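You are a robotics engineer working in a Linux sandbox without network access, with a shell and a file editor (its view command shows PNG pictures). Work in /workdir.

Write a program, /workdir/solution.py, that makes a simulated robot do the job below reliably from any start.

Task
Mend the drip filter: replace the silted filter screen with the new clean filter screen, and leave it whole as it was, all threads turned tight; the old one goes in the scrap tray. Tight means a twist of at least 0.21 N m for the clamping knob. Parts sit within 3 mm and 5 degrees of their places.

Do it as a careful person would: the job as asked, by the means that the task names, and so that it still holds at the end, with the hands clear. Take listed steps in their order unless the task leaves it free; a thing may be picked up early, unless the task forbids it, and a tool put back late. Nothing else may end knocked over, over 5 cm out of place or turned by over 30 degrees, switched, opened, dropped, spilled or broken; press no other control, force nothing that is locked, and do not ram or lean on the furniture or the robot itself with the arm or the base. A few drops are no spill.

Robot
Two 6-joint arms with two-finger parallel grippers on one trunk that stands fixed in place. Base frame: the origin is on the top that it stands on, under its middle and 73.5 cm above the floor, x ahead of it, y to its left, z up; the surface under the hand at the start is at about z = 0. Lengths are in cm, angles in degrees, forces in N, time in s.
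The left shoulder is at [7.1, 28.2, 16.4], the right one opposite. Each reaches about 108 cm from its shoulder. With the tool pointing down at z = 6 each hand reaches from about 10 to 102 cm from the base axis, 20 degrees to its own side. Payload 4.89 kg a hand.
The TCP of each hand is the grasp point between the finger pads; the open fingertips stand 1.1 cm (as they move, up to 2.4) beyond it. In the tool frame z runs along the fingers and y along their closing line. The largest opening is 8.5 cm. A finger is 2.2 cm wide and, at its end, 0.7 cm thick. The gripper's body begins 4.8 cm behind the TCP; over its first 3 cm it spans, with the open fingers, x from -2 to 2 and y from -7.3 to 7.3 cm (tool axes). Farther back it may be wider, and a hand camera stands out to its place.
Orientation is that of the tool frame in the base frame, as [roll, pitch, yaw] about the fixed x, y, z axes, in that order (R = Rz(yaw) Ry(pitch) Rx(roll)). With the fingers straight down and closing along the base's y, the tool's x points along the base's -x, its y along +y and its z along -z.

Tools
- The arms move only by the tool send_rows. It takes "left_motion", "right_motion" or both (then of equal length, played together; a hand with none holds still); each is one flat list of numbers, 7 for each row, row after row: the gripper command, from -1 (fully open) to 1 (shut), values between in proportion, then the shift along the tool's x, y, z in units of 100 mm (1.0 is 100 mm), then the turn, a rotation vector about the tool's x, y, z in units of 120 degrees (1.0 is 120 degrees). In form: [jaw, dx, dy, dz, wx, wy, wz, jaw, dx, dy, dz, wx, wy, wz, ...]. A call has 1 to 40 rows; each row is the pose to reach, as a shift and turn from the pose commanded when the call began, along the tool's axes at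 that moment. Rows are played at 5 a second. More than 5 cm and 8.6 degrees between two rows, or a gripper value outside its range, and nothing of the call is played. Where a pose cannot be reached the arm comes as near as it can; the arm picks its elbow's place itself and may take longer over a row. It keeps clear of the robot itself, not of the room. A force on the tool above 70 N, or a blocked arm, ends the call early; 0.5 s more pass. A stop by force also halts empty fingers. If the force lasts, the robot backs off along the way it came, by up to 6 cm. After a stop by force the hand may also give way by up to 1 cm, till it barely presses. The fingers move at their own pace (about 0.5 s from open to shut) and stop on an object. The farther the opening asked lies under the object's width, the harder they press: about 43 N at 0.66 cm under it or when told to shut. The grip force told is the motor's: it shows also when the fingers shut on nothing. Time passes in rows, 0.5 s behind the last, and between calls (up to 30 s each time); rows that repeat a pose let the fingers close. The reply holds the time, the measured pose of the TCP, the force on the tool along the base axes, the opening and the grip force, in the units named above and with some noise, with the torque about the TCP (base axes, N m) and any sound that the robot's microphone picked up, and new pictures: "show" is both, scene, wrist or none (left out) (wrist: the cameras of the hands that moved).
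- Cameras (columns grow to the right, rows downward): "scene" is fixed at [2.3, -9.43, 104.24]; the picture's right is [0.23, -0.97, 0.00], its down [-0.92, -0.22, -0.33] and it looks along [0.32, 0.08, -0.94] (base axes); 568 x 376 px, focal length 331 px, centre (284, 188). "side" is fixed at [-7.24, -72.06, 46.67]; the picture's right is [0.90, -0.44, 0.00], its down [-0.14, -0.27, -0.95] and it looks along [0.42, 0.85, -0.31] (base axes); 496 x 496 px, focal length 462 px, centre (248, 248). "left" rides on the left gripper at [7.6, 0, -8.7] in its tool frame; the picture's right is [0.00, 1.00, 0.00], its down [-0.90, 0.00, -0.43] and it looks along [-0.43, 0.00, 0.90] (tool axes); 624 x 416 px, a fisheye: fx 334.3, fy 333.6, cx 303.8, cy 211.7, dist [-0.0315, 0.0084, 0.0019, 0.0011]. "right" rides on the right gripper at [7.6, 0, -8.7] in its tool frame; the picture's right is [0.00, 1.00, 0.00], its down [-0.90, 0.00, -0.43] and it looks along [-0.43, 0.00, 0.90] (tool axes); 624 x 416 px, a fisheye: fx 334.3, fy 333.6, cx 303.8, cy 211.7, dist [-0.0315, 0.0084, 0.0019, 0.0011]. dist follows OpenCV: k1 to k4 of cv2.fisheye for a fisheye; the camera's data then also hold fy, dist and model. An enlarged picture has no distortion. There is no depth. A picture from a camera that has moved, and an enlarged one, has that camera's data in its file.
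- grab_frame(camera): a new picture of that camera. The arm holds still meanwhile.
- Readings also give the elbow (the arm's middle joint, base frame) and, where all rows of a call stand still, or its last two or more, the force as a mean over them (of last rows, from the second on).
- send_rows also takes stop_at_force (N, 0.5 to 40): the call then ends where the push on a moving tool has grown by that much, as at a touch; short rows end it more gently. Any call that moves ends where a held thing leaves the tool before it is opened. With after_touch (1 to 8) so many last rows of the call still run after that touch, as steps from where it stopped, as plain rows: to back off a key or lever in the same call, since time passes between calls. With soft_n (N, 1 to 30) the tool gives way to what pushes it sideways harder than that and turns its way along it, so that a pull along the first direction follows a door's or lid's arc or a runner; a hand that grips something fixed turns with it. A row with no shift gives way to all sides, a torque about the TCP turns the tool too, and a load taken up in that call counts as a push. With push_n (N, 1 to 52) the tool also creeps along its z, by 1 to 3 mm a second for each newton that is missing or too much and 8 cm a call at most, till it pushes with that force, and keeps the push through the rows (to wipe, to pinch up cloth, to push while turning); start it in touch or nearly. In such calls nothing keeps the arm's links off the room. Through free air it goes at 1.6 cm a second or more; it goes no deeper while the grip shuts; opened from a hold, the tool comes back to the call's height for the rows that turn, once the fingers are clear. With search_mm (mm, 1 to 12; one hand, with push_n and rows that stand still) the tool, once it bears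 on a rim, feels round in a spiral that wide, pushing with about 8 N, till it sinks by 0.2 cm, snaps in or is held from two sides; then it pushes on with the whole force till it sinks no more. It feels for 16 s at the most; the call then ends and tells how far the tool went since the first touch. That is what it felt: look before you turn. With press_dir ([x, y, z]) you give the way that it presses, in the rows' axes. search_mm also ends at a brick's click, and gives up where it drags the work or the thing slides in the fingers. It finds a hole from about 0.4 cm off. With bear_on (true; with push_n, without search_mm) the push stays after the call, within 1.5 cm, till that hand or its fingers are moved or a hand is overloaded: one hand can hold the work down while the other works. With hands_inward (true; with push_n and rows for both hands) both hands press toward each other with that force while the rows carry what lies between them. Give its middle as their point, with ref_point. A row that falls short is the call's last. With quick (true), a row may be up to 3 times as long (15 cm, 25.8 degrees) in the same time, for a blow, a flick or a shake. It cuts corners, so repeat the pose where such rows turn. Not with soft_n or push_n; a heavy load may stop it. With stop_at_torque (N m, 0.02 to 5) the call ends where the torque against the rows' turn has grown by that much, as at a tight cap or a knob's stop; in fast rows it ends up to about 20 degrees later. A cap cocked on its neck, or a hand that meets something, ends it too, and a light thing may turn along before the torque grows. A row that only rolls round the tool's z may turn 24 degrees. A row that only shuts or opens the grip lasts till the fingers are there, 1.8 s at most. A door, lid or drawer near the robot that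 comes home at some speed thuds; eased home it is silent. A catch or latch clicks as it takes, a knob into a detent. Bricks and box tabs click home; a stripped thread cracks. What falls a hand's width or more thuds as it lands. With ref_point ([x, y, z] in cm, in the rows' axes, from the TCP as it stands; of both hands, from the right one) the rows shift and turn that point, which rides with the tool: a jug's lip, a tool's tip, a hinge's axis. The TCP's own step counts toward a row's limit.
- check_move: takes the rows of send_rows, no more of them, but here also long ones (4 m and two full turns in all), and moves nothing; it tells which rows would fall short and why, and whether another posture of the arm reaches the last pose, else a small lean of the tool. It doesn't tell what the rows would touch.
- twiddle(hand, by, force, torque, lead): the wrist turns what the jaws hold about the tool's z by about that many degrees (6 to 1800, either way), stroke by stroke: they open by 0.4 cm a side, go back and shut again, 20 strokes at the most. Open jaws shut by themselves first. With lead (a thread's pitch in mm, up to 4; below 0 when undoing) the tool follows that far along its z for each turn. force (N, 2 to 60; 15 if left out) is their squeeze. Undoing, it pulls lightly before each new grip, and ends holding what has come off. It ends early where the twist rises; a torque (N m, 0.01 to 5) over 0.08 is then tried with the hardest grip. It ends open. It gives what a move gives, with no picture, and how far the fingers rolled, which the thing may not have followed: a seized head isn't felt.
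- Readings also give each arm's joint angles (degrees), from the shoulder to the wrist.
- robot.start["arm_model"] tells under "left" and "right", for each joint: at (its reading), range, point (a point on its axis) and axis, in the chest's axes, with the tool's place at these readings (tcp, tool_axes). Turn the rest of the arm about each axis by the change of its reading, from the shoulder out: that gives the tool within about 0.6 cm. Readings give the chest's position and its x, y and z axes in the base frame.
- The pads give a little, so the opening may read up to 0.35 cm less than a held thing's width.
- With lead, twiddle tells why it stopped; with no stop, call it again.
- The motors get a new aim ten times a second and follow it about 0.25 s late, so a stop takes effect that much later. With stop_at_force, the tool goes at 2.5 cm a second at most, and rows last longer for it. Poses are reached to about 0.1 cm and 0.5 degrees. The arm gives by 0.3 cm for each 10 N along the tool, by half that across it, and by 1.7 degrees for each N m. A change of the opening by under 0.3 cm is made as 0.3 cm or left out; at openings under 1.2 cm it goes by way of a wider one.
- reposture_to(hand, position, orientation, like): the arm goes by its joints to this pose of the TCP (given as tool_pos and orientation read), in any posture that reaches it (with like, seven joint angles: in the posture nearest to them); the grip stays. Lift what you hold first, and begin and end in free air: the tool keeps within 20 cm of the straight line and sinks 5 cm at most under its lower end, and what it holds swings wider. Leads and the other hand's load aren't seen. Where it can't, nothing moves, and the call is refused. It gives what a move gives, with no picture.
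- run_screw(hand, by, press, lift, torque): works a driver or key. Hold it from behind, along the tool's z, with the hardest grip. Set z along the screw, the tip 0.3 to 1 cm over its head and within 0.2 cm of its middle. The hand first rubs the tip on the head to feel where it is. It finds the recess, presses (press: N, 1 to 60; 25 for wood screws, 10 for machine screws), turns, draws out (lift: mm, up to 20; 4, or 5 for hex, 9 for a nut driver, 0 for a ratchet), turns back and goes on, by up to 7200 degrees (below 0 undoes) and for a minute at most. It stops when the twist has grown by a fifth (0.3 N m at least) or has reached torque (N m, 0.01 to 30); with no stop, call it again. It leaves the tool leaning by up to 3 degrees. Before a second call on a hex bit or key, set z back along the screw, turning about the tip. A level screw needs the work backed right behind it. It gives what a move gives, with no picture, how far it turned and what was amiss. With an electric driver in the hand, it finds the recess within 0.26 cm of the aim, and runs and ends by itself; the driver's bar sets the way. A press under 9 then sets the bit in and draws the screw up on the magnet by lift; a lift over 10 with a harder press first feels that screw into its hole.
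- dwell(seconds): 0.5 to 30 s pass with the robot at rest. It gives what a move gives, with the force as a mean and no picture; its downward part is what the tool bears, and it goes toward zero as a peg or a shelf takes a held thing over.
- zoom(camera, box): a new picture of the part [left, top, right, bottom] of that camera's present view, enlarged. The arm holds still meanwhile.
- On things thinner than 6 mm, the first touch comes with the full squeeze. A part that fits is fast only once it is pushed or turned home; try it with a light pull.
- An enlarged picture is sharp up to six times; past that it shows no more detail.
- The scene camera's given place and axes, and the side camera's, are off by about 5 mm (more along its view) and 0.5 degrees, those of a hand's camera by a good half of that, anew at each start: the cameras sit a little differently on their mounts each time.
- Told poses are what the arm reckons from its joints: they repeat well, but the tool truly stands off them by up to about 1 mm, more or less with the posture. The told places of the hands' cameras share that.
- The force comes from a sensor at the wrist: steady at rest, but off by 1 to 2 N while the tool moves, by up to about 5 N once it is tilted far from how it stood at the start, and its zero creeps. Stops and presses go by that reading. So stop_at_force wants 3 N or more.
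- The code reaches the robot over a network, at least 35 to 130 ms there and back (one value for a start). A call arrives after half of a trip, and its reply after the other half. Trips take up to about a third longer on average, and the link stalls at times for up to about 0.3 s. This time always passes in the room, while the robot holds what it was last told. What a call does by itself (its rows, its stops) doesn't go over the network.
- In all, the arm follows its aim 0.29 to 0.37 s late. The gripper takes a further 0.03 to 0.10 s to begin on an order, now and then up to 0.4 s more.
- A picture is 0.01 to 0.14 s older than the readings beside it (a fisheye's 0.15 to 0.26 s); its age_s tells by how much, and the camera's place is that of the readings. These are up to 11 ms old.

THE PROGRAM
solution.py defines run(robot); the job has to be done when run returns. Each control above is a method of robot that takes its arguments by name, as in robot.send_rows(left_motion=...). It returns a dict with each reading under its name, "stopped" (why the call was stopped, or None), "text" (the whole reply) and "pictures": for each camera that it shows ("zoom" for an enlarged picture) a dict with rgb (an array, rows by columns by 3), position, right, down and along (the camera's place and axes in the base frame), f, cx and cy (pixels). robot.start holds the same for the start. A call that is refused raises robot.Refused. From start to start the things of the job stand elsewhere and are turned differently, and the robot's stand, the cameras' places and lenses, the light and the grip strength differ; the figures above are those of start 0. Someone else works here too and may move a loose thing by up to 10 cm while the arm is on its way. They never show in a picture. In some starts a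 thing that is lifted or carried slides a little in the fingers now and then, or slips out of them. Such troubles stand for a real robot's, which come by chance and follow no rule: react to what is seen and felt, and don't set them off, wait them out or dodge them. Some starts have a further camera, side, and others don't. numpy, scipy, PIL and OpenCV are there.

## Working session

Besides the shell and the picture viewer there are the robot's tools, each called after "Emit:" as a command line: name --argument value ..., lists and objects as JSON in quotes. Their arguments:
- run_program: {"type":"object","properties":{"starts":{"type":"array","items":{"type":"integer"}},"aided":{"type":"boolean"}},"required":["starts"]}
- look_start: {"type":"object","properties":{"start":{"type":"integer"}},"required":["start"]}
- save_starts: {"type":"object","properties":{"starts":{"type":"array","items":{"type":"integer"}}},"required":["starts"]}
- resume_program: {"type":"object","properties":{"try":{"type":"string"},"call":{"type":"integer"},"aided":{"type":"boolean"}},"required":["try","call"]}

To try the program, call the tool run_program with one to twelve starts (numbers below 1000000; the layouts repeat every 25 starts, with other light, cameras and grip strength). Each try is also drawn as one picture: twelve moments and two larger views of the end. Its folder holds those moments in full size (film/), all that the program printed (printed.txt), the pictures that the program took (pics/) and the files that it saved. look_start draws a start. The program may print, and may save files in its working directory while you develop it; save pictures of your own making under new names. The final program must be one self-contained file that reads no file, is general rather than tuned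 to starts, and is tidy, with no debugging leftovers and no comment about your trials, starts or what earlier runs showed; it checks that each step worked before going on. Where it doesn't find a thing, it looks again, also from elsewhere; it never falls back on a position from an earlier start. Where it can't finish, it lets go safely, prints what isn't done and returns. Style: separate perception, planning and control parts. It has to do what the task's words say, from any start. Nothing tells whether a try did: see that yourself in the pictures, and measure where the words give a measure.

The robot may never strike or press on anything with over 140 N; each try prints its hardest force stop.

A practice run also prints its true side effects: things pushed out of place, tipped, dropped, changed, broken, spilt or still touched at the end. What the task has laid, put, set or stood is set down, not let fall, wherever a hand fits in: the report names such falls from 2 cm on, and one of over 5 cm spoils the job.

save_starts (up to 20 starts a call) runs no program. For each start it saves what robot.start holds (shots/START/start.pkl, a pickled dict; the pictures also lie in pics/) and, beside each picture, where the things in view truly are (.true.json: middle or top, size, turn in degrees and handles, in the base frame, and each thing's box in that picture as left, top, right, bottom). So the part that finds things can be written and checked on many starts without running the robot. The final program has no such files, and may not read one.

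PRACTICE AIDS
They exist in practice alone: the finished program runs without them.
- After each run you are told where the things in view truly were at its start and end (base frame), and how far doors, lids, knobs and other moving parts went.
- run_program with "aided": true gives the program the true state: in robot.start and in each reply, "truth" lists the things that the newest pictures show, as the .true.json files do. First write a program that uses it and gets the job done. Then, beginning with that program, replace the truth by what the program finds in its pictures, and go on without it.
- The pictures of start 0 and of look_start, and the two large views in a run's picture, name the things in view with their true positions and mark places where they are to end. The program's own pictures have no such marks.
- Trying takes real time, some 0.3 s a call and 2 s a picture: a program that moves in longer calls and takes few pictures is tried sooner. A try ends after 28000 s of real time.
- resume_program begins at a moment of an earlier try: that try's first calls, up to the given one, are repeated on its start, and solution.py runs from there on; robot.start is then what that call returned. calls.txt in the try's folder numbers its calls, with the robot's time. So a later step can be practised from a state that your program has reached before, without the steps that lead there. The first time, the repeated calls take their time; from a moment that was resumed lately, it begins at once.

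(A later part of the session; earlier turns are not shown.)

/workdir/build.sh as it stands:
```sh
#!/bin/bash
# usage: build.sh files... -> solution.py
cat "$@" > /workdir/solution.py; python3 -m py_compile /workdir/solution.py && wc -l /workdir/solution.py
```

```bash
cd /workdir && cat src/40_plan.py
```

```text
# ======================================================================================
# Planning: the arm's kinematics, the bench's solids, grasps and free places
# ======================================================================================


FINGER_REACH = 2.3  # how far the fingertips stand beyond the TCP
SAFE_HEIGHT = 20.0  # what is above this passes over everything on the board
EASY_REACH = 66.0   # how far from the shoulder the plumb hand works at ease
CAMERA_PLACE = np.array([7.6, 0.0, -8.7])
YAWS = sorted(range(-165, 181, 15), key=abs)


def pointing_down(yaw=0.0, lean=0.0):
    """A tool orientation. At yaw 0 the camera is on the robot's side; a lean lifts it."""
    return rotation(yaw * UP) @ rotation([0, lean, 0]) @ np.diag([-1.0, 1.0, -1.0])


def yaw_and_swing(R):
    """Splits a tool orientation into a yaw and the turn that then takes its axis off the plumb."""
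    swing = rotation_onto(-UP, R[:, 2])
    return heading_of(-(swing.T @ R)[:, 0]), rotation_vector(swing)


class Linkage:
    """An arm's joints and links."""

    def __init__(self, start, side):
        model = start["arm_model"][side]
        chest = Pose(np.array(start["chest position"], float), np.array(start["chest axes"], float).T)
        self.at, self.range = np.array(model["at"], float), np.array(model["range"], float)
        self.points, self.axes = chest.apply(model["point"]), np.array(model["axis"], float) @ chest.R.T
        tool_axes = Rotation.from_matrix(np.array(model["tool_axes"], float).T).as_matrix()
        self.tool = chest @ Pose(np.array(model["tcp"], float), tool_axes)

    def forward(self, joints):
        """The tool's pose, and each joint's point and axis."""
        moved, points, axes = Pose(np.zeros(3)), [], []
        turns = rotation(self.axes * (joints - self.at)[:, None])
        for point, axis, turn in zip(self.points, self.axes, turns):
            points.append(moved.apply(point))
            axes.append(moved.R @ axis)
            moved = moved @ Pose(point - turn @ point, turn)
        return moved @ self.tool, np.array(points), np.array(axes)

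    def solve(self, goal, near):
        """Joint angles for a tool pose, in the posture of `near`; None if there are none."""
        joints = np.array(near, float)
        for _ in range(40):
            tool, points, axes = self.forward(joints)
            error = np.concatenate([goal.p - tool.p, 0.5 * rotation_vector(goal.R @ tool.R.T)])
            if np.linalg.norm(error) < 0.05:
                joints[6] = (joints[6] + 180) % 360 - 180
                room = np.minimum(joints - self.range[:, 0], self.range[:, 1] - joints)
                return joints if np.delete(room, 2).min() > 4 else None
            jacobian = np.concatenate([np.radians(np.cross(axes, tool.p - points)), 0.5 * axes], axis=1)
            step = jacobian @ np.linalg.solve(jacobian.T @ jacobian + 1e-3 * np.eye(6), error)
            joints += step / max(1, np.abs(step).max() / 15)
        return None

    def is_folded(self, joints):
        """Whether the wrist is so near the arm's foot that a leaning hand may bring it against the shoulder."""
        _, points, _ = self.forward(joints)
        return level_distance(points[4], points[0]) < 16

    def spheres(self, joints):
        """The arm from its shoulder to its wrist, as middles and radii."""
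        _, points, axes = self.forward(joints)
        outward = unit(np.dot(points[1] - points[0], axes[1]) * axes[1])
        elbow = points[3] + outward * np.dot(points[1] - points[3], outward)
        bones = ((points[1], elbow, 8.0), (points[3], points[4], 5.5), (points[4], points[5], 5.5))
        middles = np.concatenate([np.linspace(a, b, 6) for a, b, _ in bones])
        return middles, np.repeat([radius for *_, radius in bones], 6)


def hand_spheres(opening):
    """The hand in its own frame, as middles and radii that include the room each needs."""
    pad, knuckle = opening / 2 + 0.35, 3.2 + opening / 4
    spheres = [(x, y, z, 0.45) for x in (-0.75, 0.75) for y in (-pad, pad) for z in (FINGER_REACH - 0.35, 0.5, -0.9)]
    spheres += [(0, y, -2.0, 1.4) for y in (-pad - 0.7, pad + 0.7)]
    spheres += [(0, y, -3.9, 1.7) for y in (-pad - 1.4, pad + 1.4)]
    spheres += [(0, y, -6.8, 2.3) for y in np.linspace(-knuckle, knuckle, 5)]
    spheres += [(0, 0, z, 4.5) for z in (-11, -15)] + [(0, 0, z, 5.5) for z in (-19.5, -24.5)]
    spheres += [(8.2, 0, -9.9, 2.8), (5.0, 0, -11.5, 2.5)]
    spheres = np.array(spheres)
    return spheres[:, :3], spheres[:, 3]


def past_fingers(tool, opening, points):
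    """Those of the points that the hand's camera sees past the fingers."""
    middles, radii = hand_spheres(opening)
    fingers = middles[:, 2] > CAMERA_PLACE[2]
    rays = unit(tool.inverse().apply(points) - CAMERA_PLACE)
    misses = np.linalg.norm(np.cross(rays[:, None], middles[fingers] - CAMERA_PLACE), axis=-1) - radii[fingers]
    return points[misses.min(axis=1) > 0.5]


@dataclass
class Solid:
    """A box, or a cylinder about its z, given by its middle and its half sizes."""
    pose: Pose
    half: tuple
    round: bool = False

    @classmethod
    def standing(cls, pose, half, top, round=False):
        return cls(Pose(at_height(pose.p, top - 20), pose.R), (*half, 20), round)

    @classmethod
    def ball(cls, middle, radius):
        return cls(Pose(middle), (radius, radius, radius), True)

    @classmethod
    def of(cls, shape, pose):
        return cls(Pose(shape.middle(pose), pose.R), (shape.radius, shape.radius, shape.height / 2), True)

    def distance(self, points):
        local = np.abs(self.pose.inverse().apply(points))
        beyond = local - self.half
        if self.round:
            beyond = np.stack([np.hypot(local[..., 0], local[..., 1]) - self.half[0], beyond[..., 2]], axis=-1)
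        return np.linalg.norm(np.maximum(beyond, 0), axis=-1) + np.minimum(beyond.max(axis=-1), 0)


ROBOT_SOLIDS = (Solid.standing(Pose(np.array([1.0, 0, 0])), (7, 7), 14, True),
                Solid(Pose(np.array([-3.0, 0, 40])), (4, 4, 40), True),
                *(Solid.standing(Pose(np.array([6.0, y, 0])), (10, 10), 10, True) for y in (-42, 42)))


class Bench:
    """What is known of where things are."""

    def __init__(self):
        self.board = self.board_half = self.head = self.tray = None
        self.fixtures = list(ROBOT_SOLIDS)
        self.stack = [SILTED, CONE, HOUSING, KNOB]  # the parts in their places on the rod
        self.loose = {}                             # the poses of other parts, as last seen

    def seat(self, part):
        return Pose(at_height(self.head.p, part.seat))

    def pose_of(self, part):
        return self.seat(part) if part in self.stack else self.loose.get(part)

    def forget(self, part):
        self.loose.pop(part, None)
        if part in self.stack:
            self.stack.remove(part)

    def add_leaflet(self, foot):
        lean, half_width = rotation([0, 28, 0]), LEAFLET_WIDTH / 2 + 2
        self.fixtures += [Solid(Pose(foot + lean @ [8, 0, 15], lean), (8, half_width, 16)),
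                          Solid.standing(Pose(foot + [17, 0, 0]), (15, half_width), 3)]

    def surroundings(self, part):
        """The round things that may hide some of a part."""
        return [(other, self.seat(other)) for other in (CUP, ROD, *self.stack) if other is not part]

    def is_round_rod(self, part, pose):
        inside = pose.inverse().apply(at_height(self.head.p, min(ROD_TIP, pose.p[2] + 1.0)))
        return np.hypot(*inside[:2]) < part.radius and pose.tilt < UPRIGHT and ROD.seat - 1 < pose.p[2] < ROD_TIP + 0.3

    def floors(self):
        return [Solid.standing(Pose(np.zeros(3)), (200, 200), 0),
                Solid.standing(self.board, self.board_half, BOARD_TOP),
                Solid.standing(self.head, PLATE_HALF, PLATE_TOP),
                Solid.standing(self.tray, TRAY_HALF, TRAY_FLOOR)]

    def on_ground(self, places):
        """The places, set on whatever is under them."""
        places = np.array(places, float)
        places[..., 2] = 0
        tops = [(floor.pose.p[2] + floor.half[2]) * (floor.distance(places - UP) < 0) for floor in self.floors()]
        places[..., 2] = np.max(tops, axis=0)
        return places

    def furniture(self):
        """The solids that are no parts."""
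        pipes = self.head @ Pose(PIPE_HEIGHT * UP, rotation([0, 90, 0]))
        solids = [*self.fixtures, Solid(pipes, (COLLAR_RADIUS, COLLAR_RADIUS, PIPE_REACH), True),
                  Solid.standing(self.head, (5.5, 2.4), PIPE_HEIGHT),
                  Solid.standing(self.head, (CUP.radius, CUP.radius), CUP.seat + CUP.height, True)]
        for side in (*np.diag(TRAY_HALF - 0.2), *-np.diag(TRAY_HALF - 0.2)):
            solids.append(Solid.standing(self.tray @ Pose(at_height(side, 0)), TRAY_HALF - np.abs(side), TRAY_RIM))
        return solids

    def obstacles(self, without=None):
        solids, pose = self.furniture(), self.pose_of(without)
        if pose is None or not self.is_round_rod(without, pose):
            solids += [Solid.of(part, self.seat(part)) for part in (ROD, *self.stack)]
        return solids + [Solid.of(part, pose) for part, pose in self.loose.items() if part is not without]

    def open_ground(self):
        """Places where a part may have come to rest."""
        places = self.on_ground(bench_grid(0.8))
        return places[(gap(self.furniture(), places + 2.8 * UP) > 0) & (gap(self.floors()[1:], places) < 11)]


def gap(solids, middles, radii=0.0):
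    """For each of the spheres, the free room round it."""
    return np.min([solid.distance(middles) for solid in solids], axis=0) - radii


def opening_for(part):
    return 2 * part.radius * (1 + part.lobes) + 1.4


def lean_for(hold):
    """The hand's lean that stands a held part upright, or else, if that is too much, lays it level."""
    lean = float(np.degrees(np.arctan2(hold.axis[0], -hold.axis[2])))
    return lean - 90 * np.sign(lean) if abs(lean) > 78 else lean


def resting_on(point, part, hold, R):
    """The tool pose, of about the orientation R, at which the held part rests on a point."""
    if angle_between(R @ hold.axis, UP) < 45:
        R = rotation_onto(R @ hold.axis, UP) @ R
    lowest = (hold.apply(part.outline()) @ R.T)[:, 2].min()
    return Pose(point - at_height(R @ part.middle(hold), lowest), R)


def is_in_tray(part, pose, tray):
    outline = tray.inverse().apply(pose.apply(part.outline()))
    return np.all(np.abs(outline[:, :2]) < TRAY_HALF + 0.3) and outline[:, 2].min() < TRAY_FLOOR + 0.6


class Planner:
    """Chooses poses for the working arm."""

    def __init__(self, bench, arm):
        self.bench, self.linkage, self.posture = bench, arm.linkage, arm.joints
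        self.refused = []  # poses that the arm turned out not to reach
        self.shunned = []  # places where a part could not be set down

    def joints_at(self, tool):
        return self.linkage.solve(tool, self.posture)

    def room(self, tool, opening, without=None):
        """How near the arm and the hand, as it shuts, come to any obstacle; below 0 where the pose will not do."""
        if any(level_distance(tool.p, pose.p) < 6 and tool.turn_to(pose) < 40 for pose in self.refused):
            return -np.inf
        obstacles = self.bench.obstacles(without)
        room = min(gap(obstacles, tool.apply(middles), radii).min()
                   for middles, radii in map(hand_spheres, (opening, opening - 1.8)))
        if room < 0:
            return room
        postures = self.joints_at(tool), self.joints_at(Pose(at_height(tool.p, SAFE_HEIGHT + 8), tool.R))
        if any(joints is None or tool.tilt < 160 and self.linkage.is_folded(joints) for joints in postures):
            return -np.inf
        middles, radii = self.linkage.spheres(postures[0])
        return min(room, gap(obstacles[len(ROBOT_SOLIDS):] + self.bench.floors(), middles, radii).min(),
                   gap(ROBOT_SOLIDS, middles[-6:], radii[-6:]).min())

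    def roomiest(self, tools, opening, without=None, enough=1.5):
        """The first of the tool poses with enough room, else the one with the most."""
        best, most = None, 0.0
        for tool in tools:
            room = self.room(tool, opening, without)
            if room > most:
                best, most = tool, room
            if room > enough:
                break
        if best is None:
            raise Trouble("there is no room for the hand")
        return best

    def over_floor(self, tool, opening):
        """The tool pose, raised as far as the hand needs to clear what is under it."""
        middles, radii = hand_spheres(opening)
        return tool.shifted(max(0.0, 0.12 - gap(self.bench.floors(), tool.apply(middles), radii).min()) * UP)

    def grasps_from_above(self, part, pose):
        lean = rotation_onto(UP, pose.axis) if pose.tilt > 2 else np.eye(3)
        for yaw in YAWS:
            yield self.over_floor(Pose(pose.apply(part.grip * UP), lean @ pointing_down(yaw)), opening_for(part))

    def grasps_to_turn(self, part, pose):
        """Leaning grasps on a fallen part, from which the hand can give it a quarter turn toward upright."""
        upside_down, opening = pose.tilt > 110, opening_for(part)
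        turn = pose.tilt - 90 * upside_down
        pinch = pose.apply((part.height - part.pinch if upside_down and part.is_long else part.pinch) * UP)
        sides = YAWS if pose.tilt > 172 else [heading_of(pose.axis)]
        for share, camera_up, side in itertools.product((0.5, 0.4, 0.6, 0.3, 0.7), (1, -1), sides):
            R = pointing_down(side + 90 - 90 * camera_up, camera_up * share * turn)
            tool = self.over_floor(Pose(pinch - (0.8 if part.is_long else 1.4) * R[:, 2], R), opening)
            hold, (across, _, along) = tool.inverse() @ pose, tool.inverse().apply(pinch)
            turned = resting_on(at_height(self.bench.board.p, PLATE_TOP), part, hold, pointing_down(0, lean_for(hold)))
            drop = self.over_floor(turned, opening).p[2] - turned.p[2]
            if abs(across) < 0.85 and along < FINGER_REACH - 0.3 and drop < (0.2 if part.is_long else 1.4):
                yield tool

    def grasps_to_shift(self, part, pose):
        """Plumb grasps on a fallen part, good only for taking it to a place with more room."""
        for share, turn in itertools.product((0.5, 0.3, 0.7, 0.15, 0.85), (0, 180)):
            point = pose.apply(share * part.height * UP) + 0.8 * UP
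            yield self.over_floor(Pose(point, pointing_down(heading_of(pose.axis) + turn)), opening_for(part))

    def grasp(self, part, pose, cramped=True):
        if pose.tilt < UPRIGHT:
            return self.roomiest(self.grasps_from_above(part, pose), opening_for(part), part)
        try:
            return self.roomiest(self.grasps_to_turn(part, pose), opening_for(part), part, enough=0.6)
        except Trouble:
            if not cramped:
                raise
            return self.roomiest(self.grasps_to_shift(part, pose), opening_for(part), part)

    def set_down(self, part, hold, place):
        """The tool pose at which the held part, or else a fingertip, just rests on a place."""
        tools = (resting_on(place, part, hold, pointing_down(yaw, lean_for(hold))) for yaw in YAWS)
        return self.roomiest((self.over_floor(tool, opening_for(part)) for tool in tools), opening_for(part), part)

    def sees(self, tool, target, part):
        """Whether the line from the hand's camera to a target passes the arm and the obstacles."""
        joints = self.joints_at(tool)
        if joints is None:
            return False
        sight = np.linspace(tool.apply(CAMERA_PLACE), target, 10)[1:-2]
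        shoulder = [Solid.ball(middle, radius) for middle, radius in zip(*self.linkage.spheres(joints))][:3]
        return gap(self.bench.obstacles(part) + shoulder, sight).min() > 0.5

    def viewpoint(self, target, z, offset, opening, part=None):
        """A plumb hand at a height, its TCP ahead of and beside the target by `offset`, seen from its camera."""
        tools = [Pose(at_height(target, z) + rotation(yaw * UP) @ at_height(offset, 0), pointing_down(yaw)) for yaw in YAWS]
        clear = (tool for tool in tools if self.sees(tool, target, part))
        return self.roomiest(itertools.chain(clear, tools), opening, part)

    def free_places(self, part, hold):
        """Places on the board to set the held part down and take it again; the roomy and near ones first."""
        bench = self.bench
        places = bench.board.apply(grid(*(np.arange(5 - half, half - 5, 2.0) for half in bench.board_half), BOARD_TOP))
        obstacles = bench.obstacles(part) + bench.floors()[2:] + [Solid.ball(place, 2.0) for place in self.shunned]
        room = np.min([gap(obstacles, places), gap(obstacles, places + 9 * UP) - 2, gap(ROBOT_SOLIDS, places) - 6], axis=0)
        merit = np.minimum(room, 10) - 0.1 * np.linalg.norm(places - bench.head.p, axis=1)
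        for cramped, place in itertools.product((False, True), places[peaks(places, merit + 100 * (room > 3), 12, 5.0, 50)]):
            try:
                self.grasp(part, self.set_down(part, hold, place) @ hold, cramped)
            except Trouble:
                continue
            yield place

    def place_in_tray(self):
        """The tray's middle, or a place on its near side where the middle is a long stretch for the arm."""
        way = at_height(self.linkage.points[1] - self.bench.tray.p, 0)
        return at_height(self.bench.tray.p + unit(way) * np.clip(np.linalg.norm(way) - EASY_REACH, 0, 2.5), TRAY_FLOOR)

    def path(self, start, joints, goal):
        """Poses between two high ones that keep the wrist within its range and the hand off the robot."""
        end = self.joints_at(goal)
        if end is None:
            raise OutOfReach(goal)
        (yaw, swing), (last_yaw, last_swing) = yaw_and_swing(start.R), yaw_and_swing(goal.R)
        wrist_turn = (end[6] - end[0]) - (joints[6] - joints[0])
        turn = wrist_turn + (last_yaw - yaw - wrist_turn + 180) % 360 - 180
        near_robot = min(start.p[0], goal.p[0]) < 18 and level_distance(start.p, goal.p) > 8
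        count = max(int(abs(turn) / 80) + 1, 2 * near_robot)
        poses = []
        for share in np.arange(1, count) / count:
            point = start.p + share * (goal.p - start.p)
            point[0] = max(point[0], 24.0) if near_robot else point[0]
            R = rotation(swing + share * (last_swing - swing)) @ pointing_down(yaw + share * turn)
            poses.append(Pose(point, R))
        return poses + [goal]
```

```bash
cd /workdir && cat src/60_scout.py src/80_run.py
```

```text
# ======================================================================================
# Control: going to look
# ======================================================================================

OVERVIEWS = ((40, 6, 52), (28, -10, 50), (30, 28, 50), (46, 34, 50))
CALIBRATION_POSES = (((0, 0, 30), 0), ((7.6, 0, 28), 0), ((7.6, 0, 22.5), 0), ((0, 6, 24), 0), ((0, -6, 24), 0),
                     ((0, 0, 22.5), -90), ((0, 0, 22.5), 90), ((0, 0, 22.5), 0))
SIDE_LOOKS = ((-2, 0), (5, 9), (5, -9), (6, 0))
STRAIGHT_DOWN = CAMERA_PLACE[:2]  # the offset that puts the camera right over what it looks at


def is_convincing(fit, in_full_view=True):
    """A part that is seen from the side, or past the fingers, shows its edges less well."""
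    return fit.score > (0.55 if in_full_view else 0.4)


class Scout:
    """Takes the hand's camera where it can see, and keeps the bench's record up to date."""

    def __init__(self, eye, pilot, bench):
        self.eye, self.pilot, self.arm, self.bench = eye, pilot, pilot.arm, bench

    # ---- the things that stay

    def overviews(self, places=OVERVIEWS):
        """Wide pictures straight down on the bench, from one place after another."""
        R = pointing_down(lean=25.5)
        for place in places:
            tool = Pose(np.array(place, float) - R @ CAMERA_PLACE, R)
            if self.pilot.planner.joints_at(tool) is not None:
                self.pilot.travel(tool)
                yield self.eye.wide()

    def ground_in_sight(self):
        return past_fingers(self.arm.pose, self.arm.width, self.bench.open_ground())

    def survey(self):
        bench = self.bench
        for view in self.overviews():
            if bench.board is None:
                try:
                    view.gain = self.eye.gain = white_balance(view)
                    bench.board, bench.board_half = find_board(view)
                except Trouble:
                    continue
                board_end = bench.board.p[0] + np.abs(bench.board.R[0, :2]) @ bench.board_half
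                if (leaflet := find_leaflet(view, board_end - 1)) is not None:
                    bench.add_leaflet(leaflet)
            bench.head = bench.head or find_plan(view, HEAD_PLAN, 0.6)
            bench.tray = bench.tray or find_plan(view, TRAY_PLAN, 0.8)
            if bench.head and bench.tray:
                for pose in sightings(view, CLEAN, self.ground_in_sight())[:1]:
                    bench.loose[CLEAN] = pose
                return
        raise Trouble("the board, the filter or the scrap tray was not found")

    def find_head(self):
        for view in self.overviews():
            if head := find_plan(view, HEAD_PLAN, 0.6):
                self.bench.head = head
                return
        raise Trouble("the filter was not found")

    def find_tray(self):
        self.pilot.look_at(self.bench.tray.p, (5, 0), z=30.0)
        for view in itertools.chain([self.eye.wide()], self.overviews()):
            if tray := find_plan(view, TRAY_PLAN, 0.8):
                self.bench.tray = tray
                return
        raise Trouble("the scrap tray was not found")

    def note_rod(self, point):
        self.bench.head = Pose(at_height(point, 0), self.bench.head.R)

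    def find_rod(self):
        """Measures the rod's place from straight above it."""
        for attempt in range(3):
            if attempt:
                self.find_head()
            seat = self.bench.seat(ROD)
            self.pilot.look_at(ROD.top(seat), STRAIGHT_DOWN)
            fit = fit_near(self.eye.close_up(ROD.top(seat)[None], 1.9), ROD, seat, 1.3)
            if fit.score > 0.65:
                return self.note_rod(fit.pose.p)
        raise Trouble("the rod was not found")

    def calibrate(self):
        """Learns how the camera sits on the hand by looking at the clamping knob from all round."""
        knob, seen = self.bench.seat(KNOB), []
        for offset, yaw in CALIBRATION_POSES:
            self.pilot.travel(Pose(at_height(knob.p, 0) + offset, pointing_down(yaw)))
            view = self.eye.close_up(knob.apply(KNOB.outline()), 1.2)
            fit = fit_near(view, KNOB, knob, 1.6)
            if fit.score < 0.3:
                break
            bore = refine([view], KNOB_BORE, fit.pose, (0.2, 0.2, 0, 0, 0, 0), reaches=(6, 4, 3))
            seen.append((view, view.project(KNOB.top(bore.pose))))
            self.eye.mount, top, error = solve_mount(seen, knob.p)
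            knob = Pose(at_height(top, KNOB.seat))
            if len(seen) == len(CALIBRATION_POSES) and error < 0.03:
                return self.note_rod(top)
        self.eye.mount = None
        self.find_head()
        raise Trouble("the views of the clamping knob do not agree")

    def is_bare_board(self, place, radius):
        self.pilot.look_at(place, STRAIGHT_DOWN)
        view, points = self.eye.wide(), place + shift_grid([1, 0, 0], [0, 1, 0], radius, 0.5)
        load = cv2.convexHull(view.project(self.pilot.load_pose.apply(self.pilot.load.outline())).astype(np.float32))
        pixels = view.project(points)
        hidden = np.array([cv2.pointPolygonTest(load, tuple(pixel), True) > -4 for pixel in pixels])
        return np.maximum(sample(view.colour("wood"), pixels), hidden).mean() > 0.9

    # ---- the parts

    def confirm(self, part, pose, reach, between_fingers=False):
        """The part's pose, if a close-up from here shows it near the given one; else None."""
        view = self.eye.close_up(pose.apply(part.outline()), reach)
        fit = fit_near(view, part, pose, reach, 0.3, 2.0, self.bench.surroundings(part))
        return fit.pose if is_convincing(fit, pose.tilt < UPRIGHT and not between_fingers) else None

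    def look_for(self, part, pose):
        self.pilot.look_at(part.middle(pose), part=part)
        return self.confirm(part, pose, 1.8)

    def examine(self, part, middle):
        """The part's pose, in whatever posture, if views from three sides show it near a point; else None."""
        views = []
        for offset in SIDE_LOOKS:
            if len(views) < 3:
                with contextlib.suppress(Trouble):
                    self.pilot.look_at(middle, offset, part=part)
                    views.append(self.eye.close_up(middle[None], part.height / 2 + 3.5))
        if len(views) < 2:
            return None
        fit = fit_anyhow(views, part, middle, 1.8, self.bench.surroundings(part))
        if fit.score < 0.5 or max(colour_share(view, part, fit.pose)[0] for view in views) < 0.35:
            return None
        return part.flipped(fit.pose) if part is SILTED and fit.pose.tilt > 90 else fit.pose

    def search(self, part):
        """Looks for a part on the bench and on the rod: first under the hand, then all over."""
        bench, tried = self.bench, []
        here = np.clip(self.arm.pose.p + [4, 0, 0], [28, -14, 42], [44, 40, 42])
        self.arm.open(WIDEST)
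        for view in self.overviews((here, *OVERVIEWS)):
            poses = sightings(view, part, self.ground_in_sight(), lying=True)
            if colour_share(view, part, bench.seat(part))[0] > 0.25:
                poses.insert(0, bench.seat(part))
            for middle in map(part.middle, poses):
                if sum(np.linalg.norm(middle - other) < 1.5 for other in tried) < 2:
                    tried.append(middle)
                    if pose := self.examine(part, middle):
                        return pose
        raise Trouble(f"the {part.name} was not found")

    def find_part(self, part):
        """The part's pose; the hand is left at a safe height over it."""
        bench = self.bench
        known = bench.pose_of(part)
        pose = known and self.look_for(part, known)
        if not pose and part in bench.stack:
            self.find_head()
            pose = self.look_for(part, bench.seat(part))
        if not pose:
            bench.forget(part)
            pose = self.search(part)
        if part in bench.stack:
            self.note_rod(pose.p)
        else:
            bench.loose[part] = pose
        return pose

    def check_hold(self):
        """Measures how the held part sits in the fingers; returns whether the picture showed that."""
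        part, tool, expected = self.pilot.load, self.arm.pose, self.pilot.load_pose
        if self.arm.width < part.radius:
            raise Slipped(f"the {part.name} is no longer in the fingers")
        fit = fit_held(self.eye.close_up(expected.apply(part.outline()), 0.9), part, tool, expected)
        if seen := is_convincing(fit, self.pilot.holds_from_above):
            self.pilot.hold = tool.inverse() @ fit.pose
        return seen


# ======================================================================================
# The job
# ======================================================================================

ATTEMPTS = 10
SPARE_ARM_PATH = (((45, -45, 52), -25), ((32, -70, 58), -65), ((19.3, -78, 62), -90))
REST_POSE = Pose(np.array([42.0, 30.0, 38.0]), pointing_down())


class Job:
    def __init__(self, robot):
        self.bench = Bench()
        self.arm, self.spare_arm = Arm(robot, "left"), Arm(robot, "right")
        self.pilot = Pilot(self.arm, Planner(self.bench, self.arm))
        self.scout = Scout(Eye(robot, self.arm), self.pilot, self.bench)
        self.fitter = Fitter(self.scout)

    def steps(self):
        fitter = self.fitter
        return [("clear the other arm away", self.make_room),
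                ("find the things", self.scout.survey),
                ("calibrate the camera", self.scout.calibrate),
                ("take off the clamping knob", lambda: self.bring(KNOB, fitter.park)),
                ("take off the housing", lambda: self.bring(HOUSING, fitter.park)),
                ("take off the pressure cone", lambda: self.bring(CONE, fitter.park)),
                ("put the silted screen in the scrap tray", lambda: self.bring(SILTED, fitter.scrap)),
                ("fit the clean screen", lambda: self.bring(CLEAN, fitter.put_on_rod)),
                ("fit the pressure cone", lambda: self.bring(CONE, fitter.put_on_rod)),
                ("fit the housing", lambda: self.bring(HOUSING, fitter.put_on_rod)),
                ("screw the clamping knob tight", fitter.screw_on),
                ("see that the silted screen is still in the tray", self.check_scrap)]

    def make_room(self):
        """Swings the arm that is not needed out to its own side."""
        spare = self.spare_arm
        spare.raise_to(45.0)
        for point, yaw in SPARE_ARM_PATH:
            spare.move(Pose(np.array(point, float), pointing_down(yaw)), rest=0)
        self.bench.fixtures += [Solid.ball(*sphere) for sphere in zip(*spare.linkage.spheres(spare.joints))][:2]
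        self.arm.raise_to(40.0)

    def bring(self, part, deliver):
        self.fitter.take(part)
        deliver()

    def check_scrap(self):
        if self.pilot.load or not self.fitter.is_scrapped():
            self.bring(SILTED, self.fitter.scrap)

    def attempt(self, name, step):
        """Tries a step until it has worked; returns whether it has."""
        for _ in range(ATTEMPTS):
            try:
                step()
                return True
            except Trouble as trouble:
                print(f"While trying to {name}: {trouble}.")
                self.recover(trouble)
        return False

    def recover(self, trouble):
        if isinstance(trouble, OutOfReach):
            self.pilot.planner.refused.append(trouble.pose)
        for _ in range(3):
            try:
                return self.fitter.recover(isinstance(trouble, Slipped))
            except Trouble as further_trouble:
                trouble = further_trouble

    def withdraw(self):
        """Sets down what is still held, and takes the hand clear."""
        if self.pilot.load:
            self.fitter.park()
        self.pilot.travel(REST_POSE)

    def do(self):
        steps = self.steps()
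        while steps and self.attempt(*steps[0]):
            print(f"Done: {steps.pop(0)[0]}.")
        if not self.attempt("take the hand clear", self.withdraw):
            steps.append(("take the hand clear", self.withdraw))
        print("Not done: " + "; ".join(name for name, _ in steps) if steps else "The filter is mended.")


def run(robot):
    Job(robot).do()
```

```bash
cd /workdir && cat src/70_job.py
```

```text
# ======================================================================================
# Control: handling the parts
# ======================================================================================

WRIST_SWEEP = 155.0        # a stroke takes the last joint from this angle to its opposite
THREAD_MOUTH = 17.45       # the height of the knob's underside where its thread begins to take
TIGHTENING_TORQUE = 0.37   # N m; the knob counts as tight from 0.21 on


class Fitter:
    """Takes, lays down, fits and screws the filter's parts. Each skill checks its own outcome."""

    def __init__(self, scout):
        self.scout, self.pilot, self.arm, self.bench = scout, scout.pilot, scout.arm, scout.bench
        self.planner = self.pilot.planner

    # ---- taking and letting go

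    def reach_for(self, part, pose):
        """Brings the open fingers round a part; returns its pose as seen from there."""
        arm, scout = self.arm, self.scout
        grasp = self.planner.grasp(part, pose)
        top = max(pose.apply(part.outline())[:, 2].max(), ROD_TIP * self.bench.is_round_rod(part, pose))
        back = (pose.axis if 2 < pose.tilt < UPRIGHT else UP) * (top + FINGER_REACH + 1.2 - grasp.p[2])
        arm.open(opening_for(part))
        self.pilot.travel(grasp.shifted(back))
        seen = scout.confirm(part, pose, 1.2)
        if seen is None:
            raise Trouble(f"the {part.name} is no longer where it was")
        grasp = self.planner.over_floor(grasp.shifted(part.middle(seen) - part.middle(pose)), arm.opening)
        arm.settle(grasp.shifted(back))
        if arm.feel(grasp) and arm.pose.p[2] > grasp.p[2] + 0.3:
            raise Trouble(f"the fingers met something at the {part.name}")
        pose = scout.confirm(part, seen, 0.6, between_fingers=True)
        if pose is None:
            raise Trouble(f"the {part.name} is not between the fingers")
        centred = Pose(at_height(grasp.p + part.middle(pose) - part.middle(seen), arm.aim.p[2]), grasp.R)
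        if level_distance(arm.pose.p, centred.p) > 0.07:
            arm.settle(centred)
        return pose

    def shut_on(self, part):
        self.arm.shut()
        if not 1.7 * part.radius < self.arm.width < 2.1 * part.radius:
            raise Trouble(f"the fingers did not shut on the {part.name}")

    def lift(self):
        """Lifts the held part; one that is round the rod is drawn straight off it."""
        part, pose = self.pilot.load, self.pilot.load_pose
        if self.bench.is_round_rod(part, pose):
            tool = self.over_rod(pose.p[2] + 0.3) if pose.tilt > 2 else self.arm.aim
            clear = tool.shifted((ROD_TIP + 0.5 - pose.p[2]) * UP)
            if pose.tilt > 2 and self.arm.feel(tool, force=12) or self.arm.feel(clear, force=8, pace=0.5):
                self.let_go()
                raise Trouble(f"the {part.name} sticks on the rod")
        self.pilot.rise()
        self.scout.check_hold()

    def pick_up(self, part):
        pose = self.reach_for(part, self.scout.find_part(part))
        self.shut_on(part)
        if part is KNOB and self.bench.is_round_rod(part, pose):
            pose = self.unscrew(pose)
        self.note_load(part, pose)
        self.lift()

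    def note_load(self, part, pose):
        self.bench.forget(part)
        self.pilot.load, self.pilot.hold = part, self.arm.pose.inverse() @ pose

    def take(self, part):
        """Ends with the part held from above. One that has fallen over is stood up first."""
        for _ in range(6):
            if self.pilot.load is None:
                self.pick_up(part)
            if self.pilot.holds_from_above:
                return
            self.park()
            pose = self.bench.loose[part]
            if pose.tilt < UPRIGHT:
                self.bench.loose[part] = self.scout.examine(part, part.middle(pose)) or pose
        raise Trouble(f"the {part.name} could not be stood upright")

    def note_release(self):
        self.bench.loose[self.pilot.load] = self.pilot.load_pose
        self.pilot.load = None

    def let_go(self):
        self.arm.open(opening_for(self.pilot.load))
        self.note_release()
        self.pilot.rise()

    def recover(self, slipped):
        """After a trouble: takes the hand back to a safe height, open unless it carries a part."""
        if slipped:
            self.pilot.load = None
            self.arm.stand(8)
        if self.pilot.load:
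            return self.lift()
        if self.arm.opening == 0:
            self.arm.open(self.arm.width + 1.8)
        self.pilot.rise()

    # ---- laying down

    def set_down(self, place):
        part, arm, pilot = self.pilot.load, self.arm, self.pilot
        self.scout.check_hold()
        pilot.travel(self.planner.set_down(part, pilot.hold, place).shifted(3.2 * UP))
        self.scout.check_hold()
        tool = self.planner.over_floor(resting_on(place, part, pilot.hold, arm.aim.R), arm.width)
        arm.settle(tool.shifted(3.0 * UP))
        lowest = self.planner.over_floor(tool.shifted(-2.0 * UP), arm.width)
        if not arm.feel(lowest.shifted(-1.2 * UP), force=3.0, pace=0.3):
            raise Trouble(f"nothing bore the {part.name} where it was to stand")
        if arm.pose.p[2] > tool.p[2] + 0.5 and self.scout.check_hold():
            tool = self.planner.over_floor(resting_on(place, part, pilot.hold, arm.aim.R), arm.width)
            if arm.pose.p[2] > tool.p[2] + 0.8:
                raise Trouble(f"something is in the way of the {part.name}")
        self.let_go()

    def park(self):
        """Sets the held part down on the board."""
        for place in self.planner.free_places(self.pilot.load, self.pilot.hold):
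            try:
                if self.scout.is_bare_board(place, 3.0):
                    return self.set_down(place)
            except Trouble:
                self.planner.shunned.append(place)
                raise
        raise Trouble("there is no free place on the board")

    def scrap(self):
        self.scout.find_tray()
        self.set_down(self.planner.place_in_tray())
        if not self.is_scrapped():
            raise Trouble(f"the {SILTED.name} is not in the tray")

    def is_scrapped(self):
        pose = self.scout.find_part(SILTED)
        self.scout.find_tray()
        return is_in_tray(SILTED, pose, self.bench.tray)

    # ---- putting on the rod

    def over_rod(self, z):
        """The tool pose that holds the part upright on the rod's axis, its underside at a height."""
        return resting_on(at_height(self.bench.head.p, z), self.pilot.load, self.pilot.hold, self.arm.aim.R)

    def measure_hold(self):
        """A part whose hold is poor, or cannot be measured, is set down to be taken afresh."""
        if not (self.scout.check_hold() and self.pilot.holds_firmly):
            name = self.pilot.load.name
            self.park()
            raise Trouble(f"the {name} did not sit well in the fingers")

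    def lower_to(self, z, slack):
        """Lowers the held part along the rod until it bears; returns whether it got down to z."""
        if not self.arm.feel(self.over_rod(z - 0.6)):
            raise Trouble(f"nothing bore the {self.pilot.load.name} on the rod")
        if self.pilot.load_pose.p[2] > z + 0.25:
            self.scout.check_hold()
        return self.pilot.load_pose.p[2] < z + slack

    def slip_onto_rod(self, z, slack, wrist=None):
        """Brings the held part over the rod and down it, until its underside is at a height."""
        arm = self.arm
        self.scout.find_rod()
        self.measure_hold()
        self.pilot.hover(self.over_rod(ROD_TIP))
        if wrist is not None:
            arm.wind_wrist(wrist)
        self.measure_hold()
        arm.settle(self.over_rod(ROD_TIP + 0.6), pace=1.0)
        if self.lower_to(z, slack):
            return
        arm.settle(self.over_rod(self.pilot.load_pose.p[2] + 0.4))
        if self.lower_to(z, slack):
            return
        arm.stand(push_n=6, search_mm=4)
        if level_distance(self.pilot.load_pose.p, self.bench.head.p) < 0.5:
            self.scout.note_rod(self.pilot.load_pose.p)
        arm.move(arm.aim.shifted(0.15 * UP))
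        if not self.lower_to(z, slack):
            raise Trouble(f"the {self.pilot.load.name} did not go down the rod")

    def put_on_rod(self):
        part = self.pilot.load
        self.slip_onto_rod(part.seat, 0.9)
        self.let_go()
        self.check_seat(part)

    def check_seat(self, part):
        seat = self.bench.seat(part)
        pose = self.scout.look_for(part, seat)
        if not pose or np.linalg.norm(part.middle(pose) - part.middle(seat)) > 0.3 or pose.tilt > 3.5:
            raise Trouble(f"the {part.name} does not sit in its place")
        self.bench.forget(part)
        self.bench.stack.append(part)

    # ---- the clamping knob

    def stroke(self, degrees, z, **options):
        """Turns the gripped knob, following its thread from the TCP height z; returns whether that was stopped."""
        return self.arm.roll(degrees, at_height(self.bench.head.p, z - PITCH * degrees / 360), **options)

    def regrip(self, wrist, z):
        arm = self.arm
        arm.open(opening_for(KNOB))
        arm.wind_wrist(wrist)
        centred = Pose(at_height(self.bench.head.p, z), pointing_down(yaw_and_swing(arm.aim.R)[0]))
        if not arm.is_at(centred, 0.1):
            arm.settle(centred)
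        self.shut_on(KNOB)

    def comes_up(self):
        """Whether the gripped knob follows a light pull."""
        start = self.arm.aim
        if self.arm.feel(start.shifted(0.5 * UP), pace=0.1):
            self.arm.move(start)
            return False
        return True

    def unscrew(self, pose):
        """Undoes the gripped knob until it is free; returns its pose then."""
        arm = self.arm
        z, grip = arm.aim.p[2], arm.aim.p[2] - pose.p[2]
        if pose.p[2] > THREAD_MOUTH - 0.2 and self.comes_up():
            return pose.shifted((arm.pose.p[2] - z) * UP)
        self.scout.note_rod(pose.p)
        for _ in range(14):
            self.regrip(-WRIST_SWEEP, z)
            if self.stroke(-2 * WRIST_SWEEP, z):
                raise Trouble("the hand was stopped while undoing the clamping knob")
            z = arm.aim.p[2]
            if z - grip > THREAD_MOUTH - 0.15 and self.comes_up():
                return Pose(arm.pose.p - grip * UP)
        raise Trouble("the clamping knob does not come off")

    def start_thread(self):
        """Sets the held knob on the rod's tip and gives it its first turn."""
        self.slip_onto_rod(THREAD_MOUTH, 0.22, wrist=WRIST_SWEEP)
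        self.note_release()
        start, rod = self.arm.aim.shifted(-0.08 * UP), self.bench.head.p
        turns = np.linspace(0, 2 * WRIST_SWEEP - 10, MOST_ROWS - 1)
        self.arm.follow([start.turned(rotation(-turn * UP), rod).shifted(-PITCH * turn / 360 * UP) for turn in turns])
        self.arm.open(opening_for(KNOB))
        self.pilot.rise()

    def is_knob_on_thread(self):
        pose = self.scout.find_part(KNOB)
        return self.bench.is_round_rod(KNOB, pose) and pose.tilt < 4 and pose.p[2] < THREAD_MOUTH + 0.25

    def run_down(self):
        """Turns the knob down until it bears on the housing."""
        arm = self.arm
        pose = self.reach_for(KNOB, self.bench.pose_of(KNOB))
        self.scout.note_rod(pose.p)
        z, grip, stalls = arm.aim.p[2], arm.aim.p[2] - pose.p[2], 0
        for stroke in range(14):
            self.regrip(WRIST_SWEEP, z)
            pace = ROW_ROLL if z - grip > KNOB.seat + 0.25 else ROW_TURN
            stalls += bool(self.stroke(2 * WRIST_SWEEP, z, pace=pace, stop_at_torque=0.14))
            z = arm.aim.p[2]
            if stalls and z - grip < KNOB.seat + 0.3:
                return
            if stalls > 2 or stroke == 0 and self.comes_up():
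                break
        self.note_load(KNOB, self.unscrew(Pose(arm.pose.p - grip * UP)))
        raise Trouble("the clamping knob did not run down its thread")

    def tighten(self):
        """Tightens the knob between the fingers, and tries that torque once more with a fresh grip."""
        self.arm.open(opening_for(KNOB))
        self.arm.wind_wrist(60.0)
        reached = 0
        for _ in range(4):
            reached += self.arm.twist_to(TIGHTENING_TORQUE)
            if reached == 2:
                self.arm.open(opening_for(KNOB))
                return self.pilot.rise()
        raise Trouble("the clamping knob does not get tight")

    def screw_on(self):
        if self.pilot.load or not self.is_knob_on_thread():
            self.take(KNOB)
            self.start_thread()
            if not self.is_knob_on_thread():
                raise Trouble("the clamping knob did not take the thread")
        self.run_down()
        self.tighten()
        self.check_seat(KNOB)
```

```bash
cd /workdir && ./build.sh src/*.py && grep -n "truth\|open(\"\|pickle\|imwrite\|trace" solution.py; python3 -m pyflakes solution.py 2>/dev/null; cp solution.py dev/solution_025.py; md5sum solution.py
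```

```text
1815 /workdir/solution.py
40753df6b2c50452f49ef7005f1eb16b  solution.py
```

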